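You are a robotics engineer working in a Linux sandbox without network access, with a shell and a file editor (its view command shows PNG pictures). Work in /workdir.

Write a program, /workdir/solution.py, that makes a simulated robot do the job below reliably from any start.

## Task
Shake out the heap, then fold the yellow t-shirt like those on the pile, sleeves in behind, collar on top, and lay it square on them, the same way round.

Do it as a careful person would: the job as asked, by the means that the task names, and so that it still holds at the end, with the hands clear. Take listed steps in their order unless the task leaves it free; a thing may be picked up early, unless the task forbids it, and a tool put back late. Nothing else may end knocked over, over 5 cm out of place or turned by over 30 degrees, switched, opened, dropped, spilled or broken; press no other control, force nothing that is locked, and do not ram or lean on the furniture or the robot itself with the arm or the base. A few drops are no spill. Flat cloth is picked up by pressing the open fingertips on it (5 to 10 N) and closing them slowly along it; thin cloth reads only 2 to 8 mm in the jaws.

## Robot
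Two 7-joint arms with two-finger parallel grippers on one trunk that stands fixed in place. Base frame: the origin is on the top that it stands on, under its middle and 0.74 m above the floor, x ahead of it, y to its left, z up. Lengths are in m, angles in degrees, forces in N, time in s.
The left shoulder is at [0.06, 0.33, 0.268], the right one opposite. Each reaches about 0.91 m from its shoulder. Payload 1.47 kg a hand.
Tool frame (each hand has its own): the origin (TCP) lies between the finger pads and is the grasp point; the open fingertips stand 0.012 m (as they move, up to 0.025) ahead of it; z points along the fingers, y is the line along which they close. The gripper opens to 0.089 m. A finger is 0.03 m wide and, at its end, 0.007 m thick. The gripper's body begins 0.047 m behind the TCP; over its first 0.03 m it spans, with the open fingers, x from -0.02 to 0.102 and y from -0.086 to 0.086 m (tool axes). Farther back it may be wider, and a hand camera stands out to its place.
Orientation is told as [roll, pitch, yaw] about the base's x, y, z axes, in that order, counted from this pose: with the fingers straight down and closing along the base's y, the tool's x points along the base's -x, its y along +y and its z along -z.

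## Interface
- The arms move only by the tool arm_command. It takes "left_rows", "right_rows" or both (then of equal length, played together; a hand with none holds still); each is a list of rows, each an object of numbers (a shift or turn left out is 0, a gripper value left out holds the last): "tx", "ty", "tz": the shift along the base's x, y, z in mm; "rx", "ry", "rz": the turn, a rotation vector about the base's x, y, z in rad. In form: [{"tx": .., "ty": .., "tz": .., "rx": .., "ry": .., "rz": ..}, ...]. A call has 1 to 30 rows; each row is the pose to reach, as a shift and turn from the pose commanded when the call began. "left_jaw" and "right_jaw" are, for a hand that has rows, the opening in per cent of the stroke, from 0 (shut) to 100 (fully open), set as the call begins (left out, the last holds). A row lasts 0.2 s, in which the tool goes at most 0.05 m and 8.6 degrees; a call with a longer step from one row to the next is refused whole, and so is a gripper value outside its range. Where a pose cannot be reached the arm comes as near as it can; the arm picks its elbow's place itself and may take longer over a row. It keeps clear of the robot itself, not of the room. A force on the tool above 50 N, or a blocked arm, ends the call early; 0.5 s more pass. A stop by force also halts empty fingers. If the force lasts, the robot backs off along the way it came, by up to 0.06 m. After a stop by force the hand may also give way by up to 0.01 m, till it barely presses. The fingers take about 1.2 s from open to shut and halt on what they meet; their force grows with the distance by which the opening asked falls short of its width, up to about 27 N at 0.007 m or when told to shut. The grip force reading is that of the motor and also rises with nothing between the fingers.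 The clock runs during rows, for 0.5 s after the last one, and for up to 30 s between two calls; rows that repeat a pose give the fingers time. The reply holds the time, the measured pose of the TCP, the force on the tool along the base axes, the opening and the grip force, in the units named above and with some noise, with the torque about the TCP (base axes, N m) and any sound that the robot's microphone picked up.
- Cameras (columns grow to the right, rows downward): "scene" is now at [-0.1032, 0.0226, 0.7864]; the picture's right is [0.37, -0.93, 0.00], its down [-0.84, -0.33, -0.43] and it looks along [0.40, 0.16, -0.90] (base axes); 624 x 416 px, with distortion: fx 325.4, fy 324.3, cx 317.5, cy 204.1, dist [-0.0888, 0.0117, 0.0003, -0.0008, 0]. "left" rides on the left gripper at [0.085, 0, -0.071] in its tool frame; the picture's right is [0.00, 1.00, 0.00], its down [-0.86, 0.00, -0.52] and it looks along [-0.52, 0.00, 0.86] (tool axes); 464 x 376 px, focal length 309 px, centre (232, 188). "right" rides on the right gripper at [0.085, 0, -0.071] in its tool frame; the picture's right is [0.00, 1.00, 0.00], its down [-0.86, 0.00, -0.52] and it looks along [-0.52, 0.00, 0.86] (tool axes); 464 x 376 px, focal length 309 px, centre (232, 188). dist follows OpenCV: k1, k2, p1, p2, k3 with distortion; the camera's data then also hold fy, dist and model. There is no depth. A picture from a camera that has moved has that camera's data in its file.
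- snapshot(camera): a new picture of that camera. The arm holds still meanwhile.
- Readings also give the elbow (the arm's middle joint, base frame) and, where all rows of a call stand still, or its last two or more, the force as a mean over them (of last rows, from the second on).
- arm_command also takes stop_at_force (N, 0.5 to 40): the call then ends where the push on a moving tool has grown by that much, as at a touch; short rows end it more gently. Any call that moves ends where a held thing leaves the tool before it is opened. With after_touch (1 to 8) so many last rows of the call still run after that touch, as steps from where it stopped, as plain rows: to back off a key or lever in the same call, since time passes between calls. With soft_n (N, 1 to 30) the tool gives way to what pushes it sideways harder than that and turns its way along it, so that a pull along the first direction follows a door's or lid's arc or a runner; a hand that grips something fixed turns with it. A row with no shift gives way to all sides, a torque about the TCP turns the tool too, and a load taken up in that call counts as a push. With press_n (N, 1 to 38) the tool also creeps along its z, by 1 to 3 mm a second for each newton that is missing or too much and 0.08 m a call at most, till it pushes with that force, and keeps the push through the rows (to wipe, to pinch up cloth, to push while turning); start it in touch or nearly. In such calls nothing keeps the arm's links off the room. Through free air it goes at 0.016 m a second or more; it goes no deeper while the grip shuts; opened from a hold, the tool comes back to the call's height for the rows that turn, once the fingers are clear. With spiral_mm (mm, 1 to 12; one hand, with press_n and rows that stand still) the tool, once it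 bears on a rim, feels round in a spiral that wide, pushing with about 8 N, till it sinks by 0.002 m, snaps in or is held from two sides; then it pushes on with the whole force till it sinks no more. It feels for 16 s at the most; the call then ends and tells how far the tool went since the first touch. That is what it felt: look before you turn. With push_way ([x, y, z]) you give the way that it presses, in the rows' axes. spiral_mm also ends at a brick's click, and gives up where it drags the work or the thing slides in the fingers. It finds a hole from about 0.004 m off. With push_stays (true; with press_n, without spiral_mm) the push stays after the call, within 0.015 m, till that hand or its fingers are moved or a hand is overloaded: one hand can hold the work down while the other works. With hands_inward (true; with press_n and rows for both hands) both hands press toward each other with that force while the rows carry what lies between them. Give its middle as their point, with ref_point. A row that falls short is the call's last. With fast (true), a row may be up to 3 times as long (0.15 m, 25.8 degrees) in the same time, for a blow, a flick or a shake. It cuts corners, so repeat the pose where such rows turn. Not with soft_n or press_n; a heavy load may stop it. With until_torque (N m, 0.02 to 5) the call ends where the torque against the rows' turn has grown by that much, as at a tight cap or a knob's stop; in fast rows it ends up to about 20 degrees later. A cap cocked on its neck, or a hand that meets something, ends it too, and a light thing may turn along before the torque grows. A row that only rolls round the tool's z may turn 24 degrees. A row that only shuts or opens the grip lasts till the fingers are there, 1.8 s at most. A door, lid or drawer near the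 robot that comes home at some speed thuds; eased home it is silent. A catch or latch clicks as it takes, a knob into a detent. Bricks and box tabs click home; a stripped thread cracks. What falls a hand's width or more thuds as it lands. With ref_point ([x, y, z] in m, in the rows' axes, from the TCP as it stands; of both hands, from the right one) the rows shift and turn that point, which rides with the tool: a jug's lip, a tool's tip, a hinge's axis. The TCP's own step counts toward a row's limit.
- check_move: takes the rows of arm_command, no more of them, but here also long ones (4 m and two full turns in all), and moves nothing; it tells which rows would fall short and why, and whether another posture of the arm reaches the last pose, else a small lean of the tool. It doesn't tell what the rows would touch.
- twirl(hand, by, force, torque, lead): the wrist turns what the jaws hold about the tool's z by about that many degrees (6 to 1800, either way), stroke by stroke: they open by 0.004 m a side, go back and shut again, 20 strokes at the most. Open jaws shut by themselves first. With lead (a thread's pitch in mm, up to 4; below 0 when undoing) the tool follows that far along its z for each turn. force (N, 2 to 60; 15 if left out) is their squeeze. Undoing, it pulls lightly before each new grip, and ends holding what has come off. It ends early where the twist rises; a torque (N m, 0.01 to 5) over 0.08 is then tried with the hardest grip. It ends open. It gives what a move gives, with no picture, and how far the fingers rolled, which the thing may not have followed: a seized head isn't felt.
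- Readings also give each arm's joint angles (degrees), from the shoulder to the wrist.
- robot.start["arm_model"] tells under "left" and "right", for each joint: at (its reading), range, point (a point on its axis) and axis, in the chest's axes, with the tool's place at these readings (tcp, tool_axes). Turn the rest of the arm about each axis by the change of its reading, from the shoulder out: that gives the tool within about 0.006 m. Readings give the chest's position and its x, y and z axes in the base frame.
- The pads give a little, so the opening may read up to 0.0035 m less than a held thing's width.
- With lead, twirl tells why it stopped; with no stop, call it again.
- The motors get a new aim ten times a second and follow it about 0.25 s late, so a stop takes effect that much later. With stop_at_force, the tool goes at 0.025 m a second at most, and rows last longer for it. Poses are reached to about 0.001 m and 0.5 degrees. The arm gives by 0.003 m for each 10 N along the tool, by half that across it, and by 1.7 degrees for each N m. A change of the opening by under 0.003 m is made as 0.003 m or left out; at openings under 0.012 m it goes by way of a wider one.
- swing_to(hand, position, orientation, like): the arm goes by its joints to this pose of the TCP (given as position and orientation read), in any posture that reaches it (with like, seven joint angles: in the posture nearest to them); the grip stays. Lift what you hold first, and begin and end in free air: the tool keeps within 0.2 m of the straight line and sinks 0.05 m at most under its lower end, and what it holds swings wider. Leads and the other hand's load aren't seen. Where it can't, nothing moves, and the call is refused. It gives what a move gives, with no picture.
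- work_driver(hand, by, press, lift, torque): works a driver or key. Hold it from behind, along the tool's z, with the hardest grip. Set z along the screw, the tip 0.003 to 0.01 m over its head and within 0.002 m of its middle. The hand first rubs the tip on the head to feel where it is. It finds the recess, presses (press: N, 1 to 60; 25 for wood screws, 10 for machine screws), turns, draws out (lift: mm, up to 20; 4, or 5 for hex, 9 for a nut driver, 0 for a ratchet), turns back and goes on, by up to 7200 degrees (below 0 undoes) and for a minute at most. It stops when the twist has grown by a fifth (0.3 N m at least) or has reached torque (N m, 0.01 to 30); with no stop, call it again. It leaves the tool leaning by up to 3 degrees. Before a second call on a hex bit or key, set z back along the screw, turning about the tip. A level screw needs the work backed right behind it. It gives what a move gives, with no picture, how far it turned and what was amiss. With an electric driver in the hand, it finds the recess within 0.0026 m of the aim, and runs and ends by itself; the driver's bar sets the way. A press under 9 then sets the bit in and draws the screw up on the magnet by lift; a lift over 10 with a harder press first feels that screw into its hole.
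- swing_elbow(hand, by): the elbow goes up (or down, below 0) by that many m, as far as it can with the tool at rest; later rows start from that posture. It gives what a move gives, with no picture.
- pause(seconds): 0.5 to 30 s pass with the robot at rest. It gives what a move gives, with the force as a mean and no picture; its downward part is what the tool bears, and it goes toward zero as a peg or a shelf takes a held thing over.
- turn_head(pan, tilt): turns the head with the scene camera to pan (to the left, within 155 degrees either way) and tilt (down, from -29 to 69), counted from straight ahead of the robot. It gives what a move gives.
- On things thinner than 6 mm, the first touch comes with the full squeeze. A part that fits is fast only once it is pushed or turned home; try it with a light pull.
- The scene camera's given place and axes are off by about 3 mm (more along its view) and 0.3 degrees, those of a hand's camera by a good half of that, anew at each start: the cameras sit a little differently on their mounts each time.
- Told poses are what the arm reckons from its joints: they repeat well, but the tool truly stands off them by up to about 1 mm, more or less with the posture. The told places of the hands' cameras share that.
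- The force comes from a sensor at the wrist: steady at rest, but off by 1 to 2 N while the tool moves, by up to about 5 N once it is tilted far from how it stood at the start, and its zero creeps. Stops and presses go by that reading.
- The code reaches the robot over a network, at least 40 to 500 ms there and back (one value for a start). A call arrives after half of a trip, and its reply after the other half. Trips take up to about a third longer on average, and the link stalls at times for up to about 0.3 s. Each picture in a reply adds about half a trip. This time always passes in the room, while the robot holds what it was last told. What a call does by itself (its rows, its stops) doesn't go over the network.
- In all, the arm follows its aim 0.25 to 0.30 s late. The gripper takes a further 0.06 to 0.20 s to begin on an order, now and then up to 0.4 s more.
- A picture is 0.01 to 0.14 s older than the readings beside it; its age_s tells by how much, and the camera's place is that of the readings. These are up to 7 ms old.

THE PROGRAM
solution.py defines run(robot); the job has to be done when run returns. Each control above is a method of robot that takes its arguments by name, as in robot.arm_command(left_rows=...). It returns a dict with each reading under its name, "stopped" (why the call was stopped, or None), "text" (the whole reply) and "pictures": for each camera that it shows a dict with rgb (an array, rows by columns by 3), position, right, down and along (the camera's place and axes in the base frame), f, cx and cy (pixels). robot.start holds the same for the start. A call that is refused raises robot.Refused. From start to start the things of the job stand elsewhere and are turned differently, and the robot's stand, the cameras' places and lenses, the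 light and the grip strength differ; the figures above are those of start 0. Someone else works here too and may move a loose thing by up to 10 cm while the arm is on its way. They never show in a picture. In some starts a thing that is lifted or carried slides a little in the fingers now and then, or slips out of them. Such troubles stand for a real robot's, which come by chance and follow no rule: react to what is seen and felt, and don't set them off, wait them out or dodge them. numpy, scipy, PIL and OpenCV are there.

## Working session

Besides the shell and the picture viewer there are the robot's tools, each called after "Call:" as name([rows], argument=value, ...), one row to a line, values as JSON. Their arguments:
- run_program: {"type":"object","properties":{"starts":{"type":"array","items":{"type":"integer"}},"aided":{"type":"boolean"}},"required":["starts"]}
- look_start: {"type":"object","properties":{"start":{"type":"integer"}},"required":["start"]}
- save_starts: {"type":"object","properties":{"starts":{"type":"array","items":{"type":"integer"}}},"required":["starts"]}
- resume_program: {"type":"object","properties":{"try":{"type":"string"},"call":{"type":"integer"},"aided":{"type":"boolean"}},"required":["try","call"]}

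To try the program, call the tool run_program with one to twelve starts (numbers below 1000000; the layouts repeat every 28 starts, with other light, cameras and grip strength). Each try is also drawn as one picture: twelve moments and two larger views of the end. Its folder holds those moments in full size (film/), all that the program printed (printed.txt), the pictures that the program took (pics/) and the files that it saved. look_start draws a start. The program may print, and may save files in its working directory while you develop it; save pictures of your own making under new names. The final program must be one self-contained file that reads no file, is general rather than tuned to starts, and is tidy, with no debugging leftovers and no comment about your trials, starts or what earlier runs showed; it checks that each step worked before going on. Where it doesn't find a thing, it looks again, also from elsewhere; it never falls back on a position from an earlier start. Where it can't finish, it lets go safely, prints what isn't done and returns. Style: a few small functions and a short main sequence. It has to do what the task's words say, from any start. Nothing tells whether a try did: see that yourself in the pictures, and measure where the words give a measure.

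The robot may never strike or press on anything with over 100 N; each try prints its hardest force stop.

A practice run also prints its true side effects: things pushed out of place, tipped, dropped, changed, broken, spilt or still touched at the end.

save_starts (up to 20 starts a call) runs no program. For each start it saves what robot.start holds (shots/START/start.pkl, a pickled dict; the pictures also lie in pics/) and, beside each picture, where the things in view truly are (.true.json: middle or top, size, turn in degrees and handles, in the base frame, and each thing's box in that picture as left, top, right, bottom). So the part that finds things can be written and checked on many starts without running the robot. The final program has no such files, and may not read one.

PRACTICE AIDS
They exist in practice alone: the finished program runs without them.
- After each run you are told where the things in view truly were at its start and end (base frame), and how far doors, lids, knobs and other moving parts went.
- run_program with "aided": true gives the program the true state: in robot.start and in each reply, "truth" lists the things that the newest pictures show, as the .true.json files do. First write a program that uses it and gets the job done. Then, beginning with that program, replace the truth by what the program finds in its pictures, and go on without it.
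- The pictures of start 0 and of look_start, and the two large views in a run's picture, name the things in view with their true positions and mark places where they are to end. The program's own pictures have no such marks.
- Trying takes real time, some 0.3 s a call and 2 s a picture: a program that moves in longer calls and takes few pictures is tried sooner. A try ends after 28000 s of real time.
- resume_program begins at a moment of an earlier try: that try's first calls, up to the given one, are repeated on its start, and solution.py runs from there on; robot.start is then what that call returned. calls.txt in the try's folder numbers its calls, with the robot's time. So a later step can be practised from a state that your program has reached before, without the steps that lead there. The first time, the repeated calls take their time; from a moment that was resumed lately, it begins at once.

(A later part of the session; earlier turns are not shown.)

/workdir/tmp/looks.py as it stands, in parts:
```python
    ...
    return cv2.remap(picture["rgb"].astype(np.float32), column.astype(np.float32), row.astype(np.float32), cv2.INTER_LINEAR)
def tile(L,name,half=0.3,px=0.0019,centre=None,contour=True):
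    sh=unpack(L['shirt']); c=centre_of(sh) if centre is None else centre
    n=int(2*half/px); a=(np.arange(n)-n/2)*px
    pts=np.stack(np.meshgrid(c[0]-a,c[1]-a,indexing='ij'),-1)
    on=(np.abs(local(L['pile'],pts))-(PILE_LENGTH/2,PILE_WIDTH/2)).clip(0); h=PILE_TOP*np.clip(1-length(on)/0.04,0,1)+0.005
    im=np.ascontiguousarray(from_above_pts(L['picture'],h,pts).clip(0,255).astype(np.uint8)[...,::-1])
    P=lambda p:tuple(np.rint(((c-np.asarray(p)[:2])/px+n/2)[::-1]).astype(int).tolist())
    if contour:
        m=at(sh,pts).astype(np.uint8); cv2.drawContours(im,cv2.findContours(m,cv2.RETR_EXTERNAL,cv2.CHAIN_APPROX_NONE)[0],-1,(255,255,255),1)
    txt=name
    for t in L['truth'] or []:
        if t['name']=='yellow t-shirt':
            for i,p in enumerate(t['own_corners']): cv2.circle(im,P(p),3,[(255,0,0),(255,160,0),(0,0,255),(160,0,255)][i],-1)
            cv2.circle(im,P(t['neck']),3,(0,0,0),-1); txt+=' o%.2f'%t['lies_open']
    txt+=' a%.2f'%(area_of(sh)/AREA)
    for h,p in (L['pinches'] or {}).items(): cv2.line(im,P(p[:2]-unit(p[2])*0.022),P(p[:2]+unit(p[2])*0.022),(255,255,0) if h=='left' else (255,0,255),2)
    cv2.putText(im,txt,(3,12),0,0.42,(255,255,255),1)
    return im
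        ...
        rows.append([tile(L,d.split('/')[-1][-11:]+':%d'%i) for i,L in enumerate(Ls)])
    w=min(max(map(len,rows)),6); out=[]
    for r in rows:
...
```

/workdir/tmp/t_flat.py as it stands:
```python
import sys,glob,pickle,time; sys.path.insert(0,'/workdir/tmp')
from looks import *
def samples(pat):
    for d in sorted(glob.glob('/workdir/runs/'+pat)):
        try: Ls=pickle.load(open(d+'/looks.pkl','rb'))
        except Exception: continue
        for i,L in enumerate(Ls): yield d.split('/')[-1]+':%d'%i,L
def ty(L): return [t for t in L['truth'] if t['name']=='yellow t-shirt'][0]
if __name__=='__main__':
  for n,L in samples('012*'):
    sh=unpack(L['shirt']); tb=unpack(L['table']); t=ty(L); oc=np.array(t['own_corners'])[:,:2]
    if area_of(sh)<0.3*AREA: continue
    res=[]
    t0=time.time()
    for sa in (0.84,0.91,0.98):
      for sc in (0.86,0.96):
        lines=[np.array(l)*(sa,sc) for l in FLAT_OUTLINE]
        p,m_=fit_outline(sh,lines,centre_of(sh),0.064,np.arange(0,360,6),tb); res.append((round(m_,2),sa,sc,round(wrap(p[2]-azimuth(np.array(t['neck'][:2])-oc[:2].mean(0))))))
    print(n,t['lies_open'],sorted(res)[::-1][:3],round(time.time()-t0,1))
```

View /workdir/tmp/p0.png

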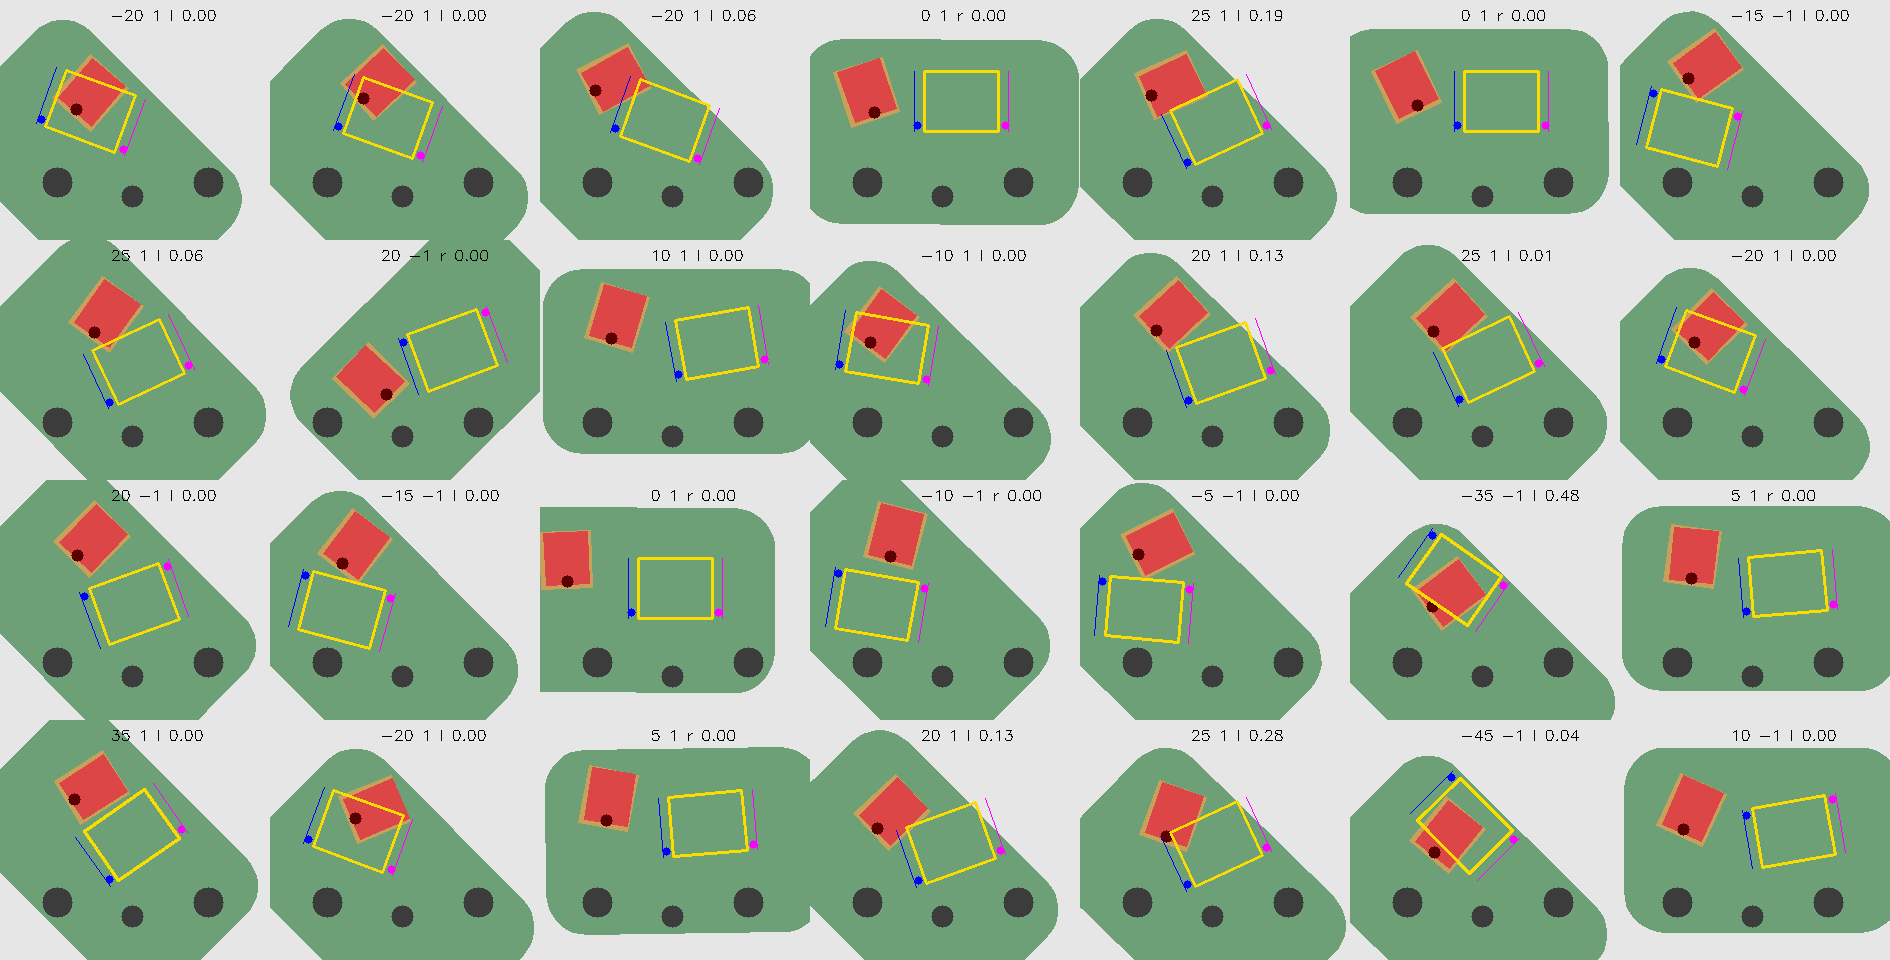

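Call:
run_program(starts=[168,169,187,190,185,182,184,170,172,174,175,176], aided=true)

```text
start 168: the program ran to its end; ended at 232 s after 109 calls; force stops 0; side effects: none; picture: runs/022_start168/film.png
truly, at the start (base frame, m): yellow t-shirt middle [0.213, 0.093, 0.028], its own corners (two of the hem, then the upper outer ends) [[0.227, 0.029, 0.002], [0.291, 0.095, 0.002], [0.3, 0.135, 0.001], [0.162, 0.015, 0.001]], the middle of its top edge [0.184, 0.19, 0.002], 20% lying open; folded red t-shirt middle [0.451, 0.178, 0.039], turned 49.0 degrees; folded blue t-shirt middle [0.446, 0.191, 0.018], turned 46.0 degrees; bamboo board middle [0.449, 0.185, 0.004], turned 48.0 degrees
truly, at the end (base frame, m): yellow t-shirt middle [0.418, 0.144, 0.041], its own corners (two of the hem, then the upper outer ends) [[0.301, 0.229, 0.03], [0.527, 0.333, 0.007], [0.33, 0.269, 0.001], [0.449, -0.043, 0.001]], the middle of its top edge [0.446, 0.089, 0.052], 39% lying open
Not done: the shirt does not lie neatly folded on the pile.

start 169: the program ran to its end; ended at 335 s after 153 calls; force stops 0; side effects: none; picture: runs/022_start169/film.png
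truly, at the start (base frame, m): yellow t-shirt middle [0.229, 0.05, 0.028], its own corners (two of the hem, then the upper outer ends) [[0.268, -0.002, 0.002], [0.298, 0.085, 0.002], [0.29, 0.125, 0.001], [0.214, -0.042, 0.001]], the middle of its top edge [0.162, 0.127, 0.002], 21% lying open; folded red t-shirt middle [0.495, 0.1, 0.039], turned 44.0 degrees; folded blue t-shirt middle [0.495, 0.114, 0.018], turned 41.0 degrees; bamboo board middle [0.493, 0.107, 0.004], turned 42.0 degrees
truly, at the end (base frame, m): yellow t-shirt middle [0.292, 0.138, 0.011], its own corners (two of the hem, then the upper outer ends) [[0.14, 0.048, 0.002], [0.305, 0.294, 0.001], [0.368, 0.345, 0.002], [0.194, -0.029, 0.001]], the middle of its top edge [0.193, 0.188, 0.005], 49% lying open
Not done: the shirt does not lie neatly folded on the pile.

start 187: the program ran to its end; ended at 248 s after 108 calls; force stops 0; side effects: none; picture: runs/022_start187/film.png
truly, at the start (base frame, m): yellow t-shirt middle [0.131, 0.019, 0.028], its own corners (two of the hem, then the upper outer ends) [[0.184, -0.021, 0.002], [0.189, 0.071, 0.002], [0.17, 0.107, 0.001], [0.143, -0.074, 0.001]], the middle of its top edge [0.046, 0.074, 0.002], 21% lying open; folded red t-shirt middle [0.361, 0.139, 0.039], turned 37.0 degrees; folded blue t-shirt middle [0.365, 0.156, 0.018], turned 35.0 degrees; bamboo board middle [0.359, 0.146, 0.004], turned 36.0 degrees
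truly, at the end (base frame, m): yellow t-shirt middle [0.365, 0.135, 0.063], its own corners (two of the hem, then the upper outer ends) [[0.284, 0.172, 0.051], [0.365, 0.198, 0.057], [0.323, 0.125, 0.058], [0.352, 0.159, 0.05]], the middle of its top edge [0.301, 0.244, 0.049], 31% lying open
Done: the shirt lies folded on the pile.

start 190: the program ran to its end; ended at 243 s after 107 calls; force stops 0; side effects: none; picture: runs/022_start190/film.png
truly, at the start (base frame, m): yellow t-shirt middle [0.255, -0.014, 0.028], its own corners (two of the hem, then the upper outer ends) [[0.292, -0.068, 0.002], [0.325, 0.017, 0.002], [0.319, 0.058, 0.001], [0.237, -0.106, 0.001]], the middle of its top edge [0.19, 0.065, 0.002], 21% lying open; folded red t-shirt middle [0.464, 0.116, 0.039], turned 23.0 degrees; folded blue t-shirt middle [0.465, 0.125, 0.018], turned 20.0 degrees; bamboo board middle [0.464, 0.124, 0.004], turned 22.0 degrees
truly, at the end (base frame, m): yellow t-shirt middle [0.465, 0.111, 0.065], its own corners (two of the hem, then the upper outer ends) [[0.448, 0.165, 0.051], [0.462, 0.2, 0.061], [0.425, 0.125, 0.065], [0.464, 0.137, 0.051]], the middle of its top edge [0.419, 0.221, 0.051], 30% lying open
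Done: the shirt lies folded on the pile.

start 185: the program ran to its end; ended at 346 s after 151 calls; force stops 0; side effects: none; picture: runs/022_start185/film.png
truly, at the start (base frame, m): yellow t-shirt middle [0.394, 0.033, 0.028], its own corners (two of the hem, then the upper outer ends) [[0.417, -0.028, 0.002], [0.47, 0.047, 0.002], [0.473, 0.088, 0.001], [0.355, -0.052, 0.001]], the middle of its top edge [0.35, 0.125, 0.002], 20% lying open; folded red t-shirt middle [0.616, 0.203, 0.039], turned 76.0 degrees; folded blue t-shirt middle [0.611, 0.215, 0.018], turned 74.0 degrees; bamboo board middle [0.611, 0.208, 0.004], turned 75.0 degrees
truly, at the end (base frame, m): yellow t-shirt middle [0.384, 0.0, 0.007], its own corners (two of the hem, then the upper outer ends) [[0.444, -0.174, 0.002], [0.246, 0.041, 0.002], [0.229, 0.123, 0.001], [0.521, -0.141, 0.001]], the middle of its top edge [0.294, -0.081, 0.002], 53% lying open
Not done: the shirt does not lie neatly folded on the pile.

start 182: the program ran to its end; ended at 242 s after 104 calls; force stops 0; side effects: none; picture: runs/022_start182/film.png
truly, at the start (base frame, m): yellow t-shirt middle [0.365, 0.04, 0.028], its own corners (two of the hem, then the upper outer ends) [[0.416, -0.001, 0.002], [0.424, 0.091, 0.002], [0.407, 0.128, 0.001], [0.373, -0.053, 0.001]], the middle of its top edge [0.281, 0.099, 0.002], 21% lying open; folded red t-shirt middle [0.597, 0.171, 0.039], turned 46.0 degrees; folded blue t-shirt middle [0.595, 0.184, 0.018], turned 43.0 degrees; bamboo board middle [0.595, 0.178, 0.004], turned 45.0 degrees
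truly, at the end (base frame, m): yellow t-shirt middle [0.603, 0.167, 0.061], its own corners (two of the hem, then the upper outer ends) [[0.541, 0.214, 0.053], [0.588, 0.248, 0.055], [0.589, 0.158, 0.053], [0.598, 0.208, 0.054]], the middle of its top edge [0.513, 0.25, 0.051], 32% lying open
Done: the shirt lies folded on the pile.

start 184: the program ran to its end; ended at 330 s after 155 calls; force stops 0; side effects: none; picture: runs/022_start184/film.png
truly, at the start (base frame, m): yellow t-shirt middle [0.48, 0.184, 0.028], its own corners (two of the hem, then the upper outer ends) [[0.545, 0.172, 0.002], [0.508, 0.256, 0.002], [0.475, 0.28, 0.001], [0.532, 0.106, 0.001]], the middle of its top edge [0.379, 0.195, 0.002], 20% lying open; folded red t-shirt middle [0.511, 0.462, 0.039], turned 93.0 degrees; folded blue t-shirt middle [0.498, 0.468, 0.018], turned 91.0 degrees; bamboo board middle [0.504, 0.465, 0.004], turned 92.0 degrees
truly, at the end (base frame, m): yellow t-shirt middle [0.276, 0.027, 0.006], its own corners (two of the hem, then the upper outer ends) [[0.526, 0.11, 0.005], [0.42, -0.168, 0.004], [0.083, -0.125, 0.004], [0.276, 0.042, 0.017]], the middle of its top edge [0.105, 0.09, 0.002], 76% lying open
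Trying again: a move of the arms fell short
Not done: the shirt does not lie neatly folded on the pile.

start 170: the program ran to its end; ended at 233 s after 105 calls; force stops 0; side effects: none; picture: runs/022_start170/film.png
truly, at the start (base frame, m): yellow t-shirt middle [0.276, 0.153, 0.028], its own corners (two of the hem, then the upper outer ends) [[0.287, 0.089, 0.002], [0.354, 0.152, 0.002], [0.365, 0.191, 0.001], [0.22, 0.079, 0.001]], the middle of its top edge [0.253, 0.253, 0.002], 21% lying open; folded red t-shirt middle [0.507, 0.25, 0.039], turned 29.0 degrees; folded blue t-shirt middle [0.51, 0.262, 0.018], turned 26.0 degrees; bamboo board middle [0.507, 0.257, 0.004], turned 27.0 degrees
truly, at the end (base frame, m): yellow t-shirt middle [0.506, 0.244, 0.062], its own corners (two of the hem, then the upper outer ends) [[0.426, 0.318, 0.052], [0.485, 0.308, 0.051], [0.493, 0.243, 0.051], [0.513, 0.263, 0.07]], the middle of its top edge [0.446, 0.34, 0.051], 30% lying open
Done: the shirt lies folded on the pile.

start 172: the program ran to its end; ended at 267 s after 109 calls; force stops 0; side effects: none; picture: runs/022_start172/film.png
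truly, at the start (base frame, m): yellow t-shirt middle [0.184, 0.061, 0.028], its own corners (two of the hem, then the upper outer ends) [[0.225, 0.01, 0.002], [0.253, 0.097, 0.002], [0.244, 0.137, 0.001], [0.172, -0.032, 0.001]], the middle of its top edge [0.115, 0.136, 0.002], 20% lying open; folded red t-shirt middle [0.481, 0.177, 0.039], turned 25.0 degrees; folded blue t-shirt middle [0.483, 0.187, 0.018], turned 23.0 degrees; bamboo board middle [0.482, 0.184, 0.004], turned 24.0 degrees
truly, at the end (base frame, m): yellow t-shirt middle [0.482, 0.171, 0.061], its own corners (two of the hem, then the upper outer ends) [[0.409, 0.252, 0.051], [0.481, 0.256, 0.051], [0.464, 0.169, 0.051], [0.501, 0.198, 0.062]], the middle of its top edge [0.429, 0.273, 0.054], 30% lying open
Done: the shirt lies folded on the pile.

start 174: the program ran to its end; ended at 254 s after 125 calls; force stops 0; side effects: child tee on the floor; picture: runs/022_start174/film.png
truly, at the start (base frame, m): yellow t-shirt middle [0.331, 0.049, 0.028], its own corners (two of the hem, then the upper outer ends) [[0.357, -0.011, 0.002], [0.407, 0.066, 0.002], [0.408, 0.107, 0.001], [0.296, -0.037, 0.001]], the middle of its top edge [0.284, 0.139, 0.002], 20% lying open; folded red t-shirt middle [0.569, 0.199, 0.039], turned 36.0 degrees; folded blue t-shirt middle [0.573, 0.216, 0.018], turned 34.0 degrees; bamboo board middle [0.568, 0.206, 0.004], turned 35.0 degrees
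truly, at the end (base frame, m): yellow t-shirt middle [0.546, -0.013, -0.727], its own corners (two of the hem, then the upper outer ends) [[0.367, -0.136, -0.717], [0.454, -0.192, -0.738], [0.667, -0.045, -0.739], [0.645, 0.098, -0.714]], the middle of its top edge [0.662, 0.117, -0.73], 44% lying open
Trying again: the shirt is not to be seen on the table
Trying again: the shirt is not to be seen on the table
Trying again: the shirt is not to be seen on the table
Not done: the shirt does not lie neatly folded on the pile.

start 175: the program ran to its end; ended at 228 s after 105 calls; force stops 0; side effects: none; picture: runs/022_start175/film.png
truly, at the start (base frame, m): yellow t-shirt middle [0.327, 0.007, 0.028], its own corners (two of the hem, then the upper outer ends) [[0.361, -0.049, 0.002], [0.399, 0.035, 0.002], [0.394, 0.075, 0.005], [0.304, -0.083, 0.001]], the middle of its top edge [0.267, 0.09, 0.002], 20% lying open; folded red t-shirt middle [0.532, 0.112, 0.039], turned 55.0 degrees; folded blue t-shirt middle [0.522, 0.121, 0.018], turned 52.0 degrees; bamboo board middle [0.528, 0.118, 0.004], turned 54.0 degrees
truly, at the end (base frame, m): yellow t-shirt middle [0.534, 0.106, 0.062], its own corners (two of the hem, then the upper outer ends) [[0.441, 0.139, 0.054], [0.494, 0.203, 0.051], [0.534, 0.094, 0.051], [0.52, 0.152, 0.063]], the middle of its top edge [0.442, 0.171, 0.051], 31% lying open
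Done: the shirt lies folded on the pile.

start 176: the program ran to its end; ended at 238 s after 105 calls; force stops 0; side effects: none; picture: runs/022_start176/film.png
truly, at the start (base frame, m): yellow t-shirt middle [0.412, -0.04, 0.028], its own corners (two of the hem, then the upper outer ends) [[0.456, 0.008, 0.002], [0.365, 0.021, 0.002], [0.327, 0.006, 0.001], [0.505, -0.037, 0.001]], the middle of its top edge [0.349, -0.121, 0.002], 20% lying open; folded red t-shirt middle [0.248, 0.143, 0.039], turned 137.0 degrees; folded blue t-shirt middle [0.235, 0.14, 0.018], turned 134.0 degrees; bamboo board middle [0.241, 0.14, 0.004], turned 135.0 degrees
truly, at the end (base frame, m): yellow t-shirt middle [0.263, 0.148, 0.063], its own corners (two of the hem, then the upper outer ends) [[0.226, 0.105, 0.054], [0.207, 0.104, 0.055], [0.27, 0.105, 0.062], [0.228, 0.143, 0.05]], the middle of its top edge [0.159, 0.065, 0.051], 32% lying open
Done: the shirt lies folded on the pile.
```

```bash
cd /workdir; sed -i 's/w=min(max(map(len,rows)),6)/w=min(max(map(len,rows)),7)/; s/def tile(L,name,half=0.3,px=0.0019/def tile(L,name,half=0.3,px=0.0022/' tmp/looks.py; python3 tmp/looks.py runs/022_start{168,169,185,184,174}; for s in 168 169 185 184 174; do echo == $s; grep -E "SETBACK|TEXT|REFUSED|plan_lay|find_flat -> \[\[|find_half -> \[|is_neat|closed|elbows" runs/022_start$s/log.txt | sed 's/np.float64//g' | cut -c1-200; done
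```

```text
== 168
[19 32 r98] closed {'left': (0.0026, (0.009)), 'right': (0.0033, (0.006))}
[21 36 r139]   TEXT swing_elbow ['left hand out of reach, approached as far as the arm can: row 1']
[24 42 r188] plan_lay -> [[0.61, 0.09, -20.0], 1]
[38 69 r286] REFUSED swing_to {'hand': 'right', 'position': [0.377, -0.013, 0.184], 'orientation': [0.0, 0.0, -146.823], 'like': [44.982, 0.0, 0.0, 100.0, 0.0, 80.0, 11.806]} it found no way there; no
[47 92 r401] closed {'left': (0.0043, (0.002)), 'right': (0.0033, (0.006))}
[51 100 r468] plan_lay -> [[0.61, 0.09, -20.0], 1]
[70 149 r873] closed {'left': (0.004, (0.003)), 'right': (0.0036, (0.004))}
[74 161 r967] plan_lay -> [[0.49, 0.14, -20.0], 1]
[93 198 r1105] closed {'left': (0.0033, (0.005)), 'right': (0.0033, (0.006))}
[95 202 r1144]   TEXT swing_elbow ['left hand out of reach, approached as far as the arm can: row 1']
[95 202 r1144] elbows [[-46.0, -42.0, 33.0, 89.0], [21.0, -13.0, 4.0, 80.0]] [[5.0, -28.0, 16.0, 91.0], [21.0, -13.0, 4.0, 80.0]]
[98 209 r1197] plan_lay -> [[0.49, 0.14, -20.0], 1]
[109 232 r1278] is_neat -> False
== 169
[19 39 r176] closed {'left': (0.0043, (0.003)), 'right': (0.0035, (0.005))}
[21 44 r224]   TEXT swing_elbow ['left hand out of reach, approached as far as the arm can: row 1']
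[22 45 r234]   TEXT swing_elbow ['right hand out of reach, approached as far as the arm can: row 1']
[25 55 r338] plan_lay -> [[0.49, 0.14, -20.0], 1]
[44 98 r518] closed {'left': (0.0031, (0.003)), 'right': (0.0043, (0.002))}
[46 102 r564]   TEXT swing_elbow ['left hand out of reach, approached as far as the arm can: row 1']
[46 102 r564] elbows [[-38.0, -19.0, 50.0, 76.0], [53.0, -22.0, -8.0, 88.0]] [[-23.0, -14.0, 42.0, 77.0], [53.0, -22.0, -8.0, 88.0]]
[49 108 r599] plan_lay -> [[0.48, 0.11, 15.0], 1]
[60 133 r825] find_flat -> [[0.329, 0.087, 191.5], False]
[60 133 r825] plan_lay -> [[0.35, 0.11, -30.0], 1.0]
[68 152 r938] closed {'left': (0.0035, (0.004)), 'right': (0.0043, (0.003))}
[70 156 r979]   TEXT swing_elbow ['left hand out of reach, approached as far as the arm can: row 1']
[70 156 r979] elbows [[-28.0, -52.0, 32.0, 133.0], [39.0, -13.0, 4.0, 113.0]] [[4.0, -42.0, 14.0, 134.0], [39.0, -13.0, 4.0, 113.0]]
[91 200 r1157] closed {'left': (0.0039, (0.005)), 'right': (0.0039, (0.003))}
[95 209 r1244] plan_lay -> [[0.49, 0.14, -20.0], 1]
[114 248 r1398] closed {'left': (0.0031, (0.003)), 'right': (0.0043, (0.002))}
[116 253 r1473]   TEXT swing_elbow ['left hand out of reach, approached as far as the arm can: row 1']
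[116 253 r1473] elbows [[-54.0, -24.0, 57.0, 74.0], [53.0, -23.0, -7.0, 89.0]] [[-24.0, -13.0, 44.0, 75.0], [53.0, -23.0, -7.0, 89.0]]
[119 258 r1518] plan_lay -> [[0.48, 0.11, 15.0], 1]
[130 284 r1594] find_flat -> [[0.338, 0.084, 192.0], False]
[130 284 r1594] plan_lay -> [[0.35, 0.11, -30.0], 1.0]
[138 302 r1656] closed {'left': (0.0039, (0.002)), 'right': (0.0047, (0.001))}
[140 307 r1681]   TEXT swing_elbow ['left hand out of reach, approached as far as the arm can: row 1']
[140 307 r1681] elbows [[-27.0, -51.0, 31.0, 132.0], [38.0, -12.0, 4.0, 112.0]] [[8.0, -41.0, 11.0, 133.0], [38.0, -12.0, 4.0, 112.0]]
== 185
[19 42 r193] closed {'left': (0.0041, (0.003)), 'right': (0.0024, (0.004))}
[23 54 r296] plan_lay -> [[0.18, 0.31, -10.0], -1]
[42 96 r444] closed {'left': (0.0024, (0.005)), 'right': (0.0037, (0.003))}
[44 101 r477]   TEXT swing_elbow ['left hand out of reach, approached as far as the arm can: row 1']
[47 107 r585] plan_lay -> [[0.51, 0.09, 15.0], 1]
[66 154 r845] closed {'left': (0.002, (0.004)), 'right': (0.0037, (0.003))}
[70 163 r902] plan_lay -> [[0.15, 0.01, -15.0], -1.0]
[89 208 r1091] closed {'left': (0.0054, (0.003)), 'right': (0.0027, (0.002))}
[91 213 r1131]   TEXT swing_elbow ['right hand out of reach, approached as far as the arm can: row 1']
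[91 213 r1131] elbows [[51.0, -9.0, -17.0, 77.0], [-27.0, -34.0, 35.0, 87.0]] [[51.0, -9.0, -17.0, 77.0], [-4.0, -28.0, 26.0, 88.0]]
[94 219 r1167] plan_lay -> [[0.56, 0.16, 35.0], 1]
[113 263 r1315] closed {'left': (0.0027, (0.002)), 'right': (0.0024, (0.003))}
[117 272 r1365] plan_lay -> [[0.51, 0.09, 15.0], 1.0]
[128 298 r1420] find_flat -> [[0.383, 0.057, 197.0], False]
[128 298 r1421] plan_lay -> [[0.42, 0.04, 45.0], 1.0]
[136 316 r1472] closed {'left': (0.0044, (0.002)), 'right': (0.0041, (0.002))}
[138 320 r1490]   TEXT swing_elbow ['left hand out of reach, approached as far as the arm can: row 1']
[138 320 r1490] elbows [[68.0, -38.0, -29.0, 127.0], [33.0, -7.0, 2.0, 107.0]] [[43.0, -33.0, -12.0, 128.0], [33.0, -7.0, 2.0, 107.0]]
== 184
[19 38 r164] closed {'left': (0.0027, (0.006)), 'right': (0.0027, (0.004))}
[23 52 r275] plan_lay -> [[0.51, -0.01, 0.0], 1]
[42 94 r426] closed {'left': (0.0035, (0.003)), 'right': (0.0035, (0.002))}
[44 98 r463]   TEXT swing_elbow ['left hand out of reach, approached as far as the arm can: row 1']
[45 100 r473]   TEXT swing_elbow ['right hand out of reach, approached as far as the arm can: row 1']
[45 100 r473] elbows [[-11.0, -22.0, 31.0, 83.0], [-36.0, -25.0, 45.0, 80.0]] [[7.0, -19.0, 20.0, 84.0], [15.0, -14.0, 15.0, 81.0]]
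[48 105 r608] plan_lay -> [[0.53, 0.0, 0.0], 1]
[59 127 r742] find_flat -> [[0.418, 0.003, 180.0], False]
[59 127 r742] plan_lay -> [[0.42, 0.04, 45.0], 1.0]
[67 141 r804] closed {'left': (0.0035, (0.002)), 'right': (0.0035, (0.002))}
[81 170 r930] find_half -> [0.454, 0.07, 229.5]
[92 189 r999] closed {'left': (0.0053, (0.004)), 'right': (0.0065, (0.004))}
[95 197 r1095] REFUSED arm_command  row 8 steps farther than a row can; nothing moved
[95 197 r1095] SETBACK ('a move of the arms fell short',) ['run:898', 'fold:877', 'fold_onto_pile:841', 'carry:252', 'move:230', 'play:212']
[117 247 r1337] closed {'left': (0.002, (0.008)), 'right': (0.004, (0.002))}
[121 257 r1393] plan_lay -> [[0.51, -0.01, 0.0], 1]
[140 295 r1494] closed {'left': (0.0027, (0.003)), 'right': (0.0027, (0.004))}
[144 304 r1545] plan_lay -> [[0.14, 0.0, 0.0], -1]
== 174
[19 39 r146] closed {'left': (0.0041, (0.003)), 'right': (0.0027, (0.004))}
[23 53 r286] plan_lay -> [[0.17, 0.32, -15.0], -1]
[42 98 r449] closed {'left': (0.0027, (0.003)), 'right': (0.0024, (0.003))}
[46 109 r626] plan_lay -> [[0.57, -0.09, -25.0], 1]
[57 135 r747] find_flat -> [[0.399, -0.003, 143.0], False]
[57 135 r747] plan_lay -> [[0.41, -0.09, -45.0], 1.0]
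[65 156 r870] closed {'left': (0.0037, (0.002)), 'right': (0.0044, (0.002))}
[87 200 r1055] closed {'left': (0.0024, (0.003)), 'right': (0.002, (0.006))}
[91 210 r1129] plan_lay -> [[0.58, -0.09, -25.0], 1]
[99 230 r1218] SETBACK ('the shirt is not to be seen on the table',) ['<module>:74', 'run:981', 'run:898', 'fold:867', 'look:964', 'look:482']
[108 239 r1228] SETBACK ('the shirt is not to be seen on the table',) ['<module>:74', 'run:981', 'run:898', 'fold:867', 'look:964', 'look:482']
[117 247 r1237] SETBACK ('the shirt is not to be seen on the table',) ['<module>:74', 'run:981', 'run:898', 'fold:867', 'look:964', 'look:482']
```

View /workdir/tmp/a.png

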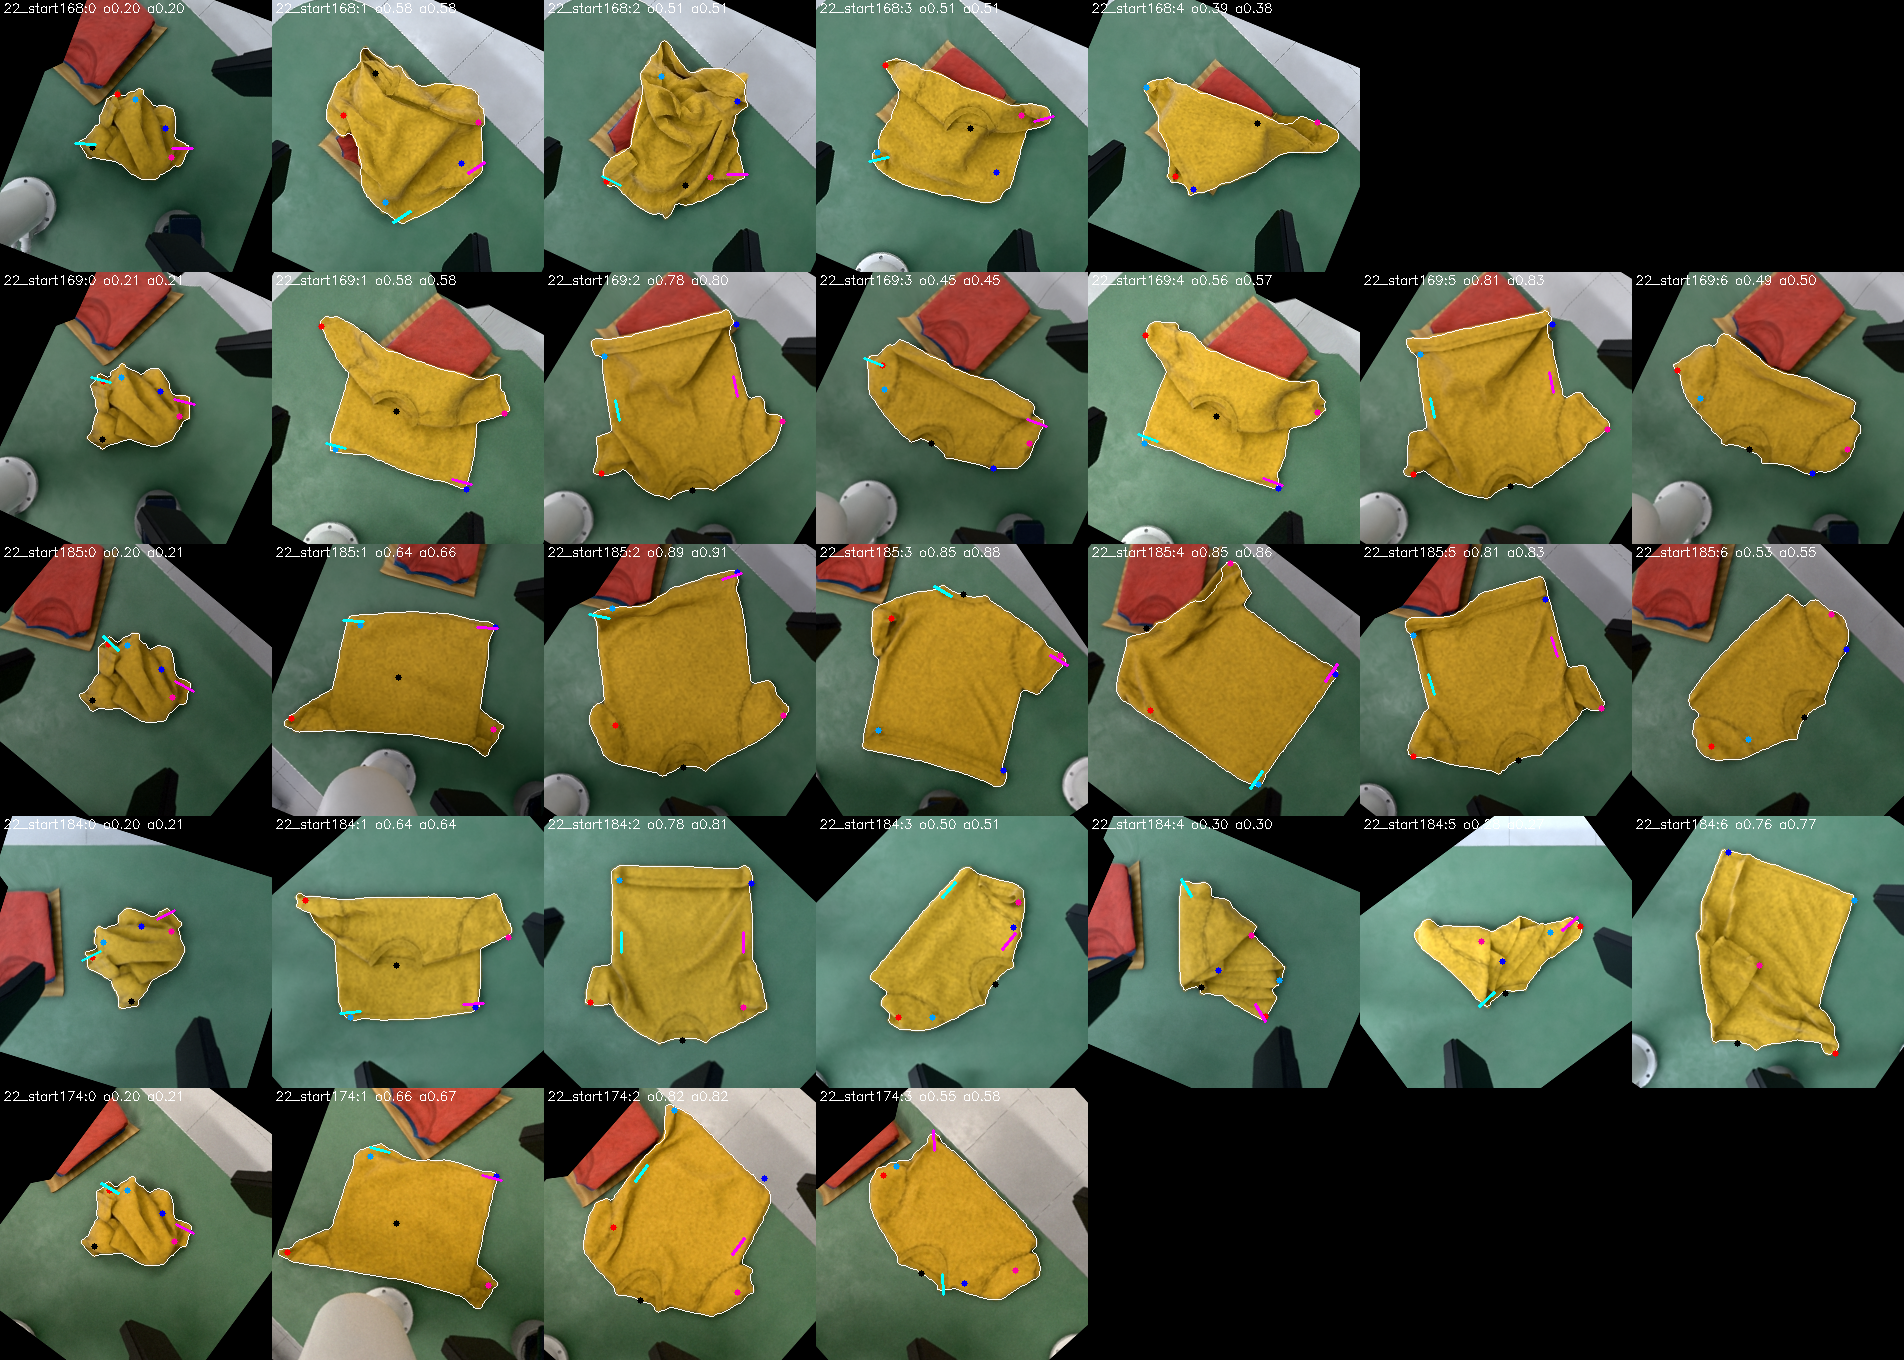

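```bash
cd /workdir; cat tmp/t_see.py | head -30; python3 tmp/packets.py '022_*'; sed 's/np.float64//g' runs/022_start185/log.txt | grep -A7 "LOOK 2" | cut -c1-150; sed 's/np.float64//g' runs/022_start174/log.txt | grep -A8 -E "LOOK [23]" | cut -c1-150;  sed 's/np.float64//g' runs/022_start169/log.txt | grep -A3 -E "LOOK [3]" | cut -c1-150; grep "before let_go" runs/022_start169/log.txt | cut -c1-250 | sed -n 3p
```

```text
import sys; sys.path.insert(0,'/workdir/tmp')
from t_flat import *
import m
def site_from(L):
    s=Site.__new__(Site); s.table=unpack(L['table']); s.pile=L['pile']; s.draw_charts()
    s.lengthwise=max(np.diff(cv2.boxPoints(cv2.minAreaRect(contour_of(s.table))),axis=0),key=length)[::-1]; return s
def reshirt(L,s):
    view=from_above(L['picture'],s.drape+0.005)
    return Shirt(filled(contour_of(tidy(is_yellow(view,s)|is_hidden(view)&unpack(L['shirt'])))),view,L['picture'])
TR=[]
for nm in('fit_outline','find_seam'):
    def w(f):
        def g(*a,**k): r=f(*a,**k); TR.append(round(r[1],2)); return r
        return g
    setattr(m,nm,w(getattr(m,nm)))
if __name__=='__main__':
  ims=[]
  for n,L in samples(sys.argv[1]):
    i=int(n.split(':')[1])
    if len(sys.argv)>2 and str(i) not in sys.argv[2]: continue
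    s=site_from(L); sh=reshirt(L,s); t0=time.time(); L['shirt']=np.packbits(sh.mask); TR.clear()
    if lies_on_pile(s,sh): kind='packet %s'%is_neat(s,sh); L['pinches']=None
    elif (h:=find_half(s,sh)) is not None: kind='half'; L['pinches']={'left':np.array([*place(h,(0.012,CREASE)),h[2]+90]),'right':np.array([*place(h,(0.185,CREASE)),h[2]+90])}
    elif (f:=find_flat(s,sh)) is not None: L['pinches'],c=middle_pinches(s,sh,f); kind='flat %.1f'%c
    else:
        held=None if i==0 else np.array(ty(L)['own_corners'])[2:,:2] if i==1 else np.array(ty(L)['own_corners'])[:2,:2]
        sp,hem=choose_corners(s,sh,held); l=azimuth(sp['left']-sp['right']); L['pinches']={h:closing_way(s,sp[h],l) for h in HANDS}; kind='hem' if hem else 'any'
    print(n,kind,TR,'axis %.0f'%(azimuth(s.lengthwise)%180),'%.1fs'%(time.time()-t0))
    ims.append(tile(L,n[9:]+' '+kind,half=0.15 if i==0 else 0.28,px=0.0024*(0.15/0.28 if i==0 else 1))[:232,:232])
  ims+=[ims[0]*0]*(-len(ims)%8)
[58 131 r722] LOOK 2 area 0.91 pile [0.619, 0.2, 167.0] {'top_z': 0.053, 'lies_open': 0.89} [('red', [0.616, 0.203], 166), ('blue', [0.611, 0.215], 16
[58 131 r722] fit_outline -> [[0.311, 0.082, 186.5], 0.581]
[58 131 r722] fit_outline -> [[0.337, 0.042, 202.0], 0.642]
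[58 131 r722] fit_outline -> [[0.337, 0.075, 188.0], 0.582]
[58 131 r722] find_seam -> [[0.12, -0.006], 0.385]
[58 131 r722] find_flat -> [None, np.True_]
[58 131 r725] fit_outline -> [[0.522, 0.107, 199.0], 0.728]
[58 131 r725] choose_corners -> [{'left': [0.469, 0.244], 'right': [0.556, -0.047]}, np.True_]
[57 135 r746] LOOK 2 area 0.82 pile [0.571, 0.197, 127.5] {'top_z': 0.033, 'lies_open': 0.82} [('red', [0.569, 0.199], 126), ('blue', [0.573, 0.216], 
[57 135 r747] fit_outline -> [[0.363, 0.024, 143.0], 0.527]
[57 135 r747] fit_outline -> [[0.365, 0.019, 146.5], 0.513]
[57 135 r747] fit_outline -> [[0.38, 0.007, 151.5], 0.46]
[57 135 r747] find_seam -> [[0.115, 0.012], 0.949]
[57 135 r747] find_flat -> [[0.399, -0.003, 143.0], False]
[57 135 r747] middle_pinches -> [{'left': [0.479, 0.103, 143.0], 'right': [0.319, -0.11, 143.0]}, 2.467]
[57 135 r747] middle_pinches -> [{'left': [0.479, 0.103, 143.0], 'right': [0.319, -0.11, 143.0]}, 2.467]
[57 135 r747] plan_lay -> [[0.41, -0.09, -45.0], 1.0]
--
[79 184 r996] LOOK 3 area 0.58 pile [0.571, 0.197, 127.5] {'top_z': 0.027, 'lies_open': 0.55} [('red', [0.569, 0.199], 126), ('blue', [0.573, 0.216], 
[79 184 r997] fit_outline -> [[0.446, -0.133, 135.5], 0.535]
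[79 184 r997] find_seam -> [[0.175, 0.021], 0.907]
[79 184 r997] find_half -> None
[79 184 r997] find_flat -> [None, False]
[79 184 r998] fit_outline -> [[0.324, 0.086, 298.0], 0.57]
[79 184 r999] choose_corners -> [{'left': [0.232, -0.033], 'right': [0.55, -0.013]}, False]
[79 184 r999] TAKE {'left': [0.232, -0.033, -176.323], 'right': [0.55, -0.013, -176.323]} 90
[87 200 r1055] closed {'left': (0.0024, (0.003)), 'right': (0.002, (0.006))}
[83 184 r1081] LOOK 3 area 0.45 pile [0.499, 0.097, 134.0] {'top_z': 0.051, 'lies_open': 0.45} [('red', [0.495, 0.1], 134), ('blue', [0.495, 0.114], 1
[83 184 r1081] fit_outline -> [[0.37, 0.125, 155.0], 0.609]
[83 184 r1081] find_seam -> [[0.136, 0.012], 0.818]
[83 184 r1081] find_half -> None
[73 164 r1041] before let_go l [0.412, 0.237, 0.07, 60.24, 0.0, 0.0] gap=0.0035 F=[-0.3, -0.1, -0.4] q=[20, -7, -5, 150, 0, 37, 75] | r [0.271, -0.007, 0.07, 59.935, 0.0, 0.0] gap=0.0043 F=[0.1, 0.4, -0.6] q=[33, -3, 24, 145, 2, 38, -5] |
```

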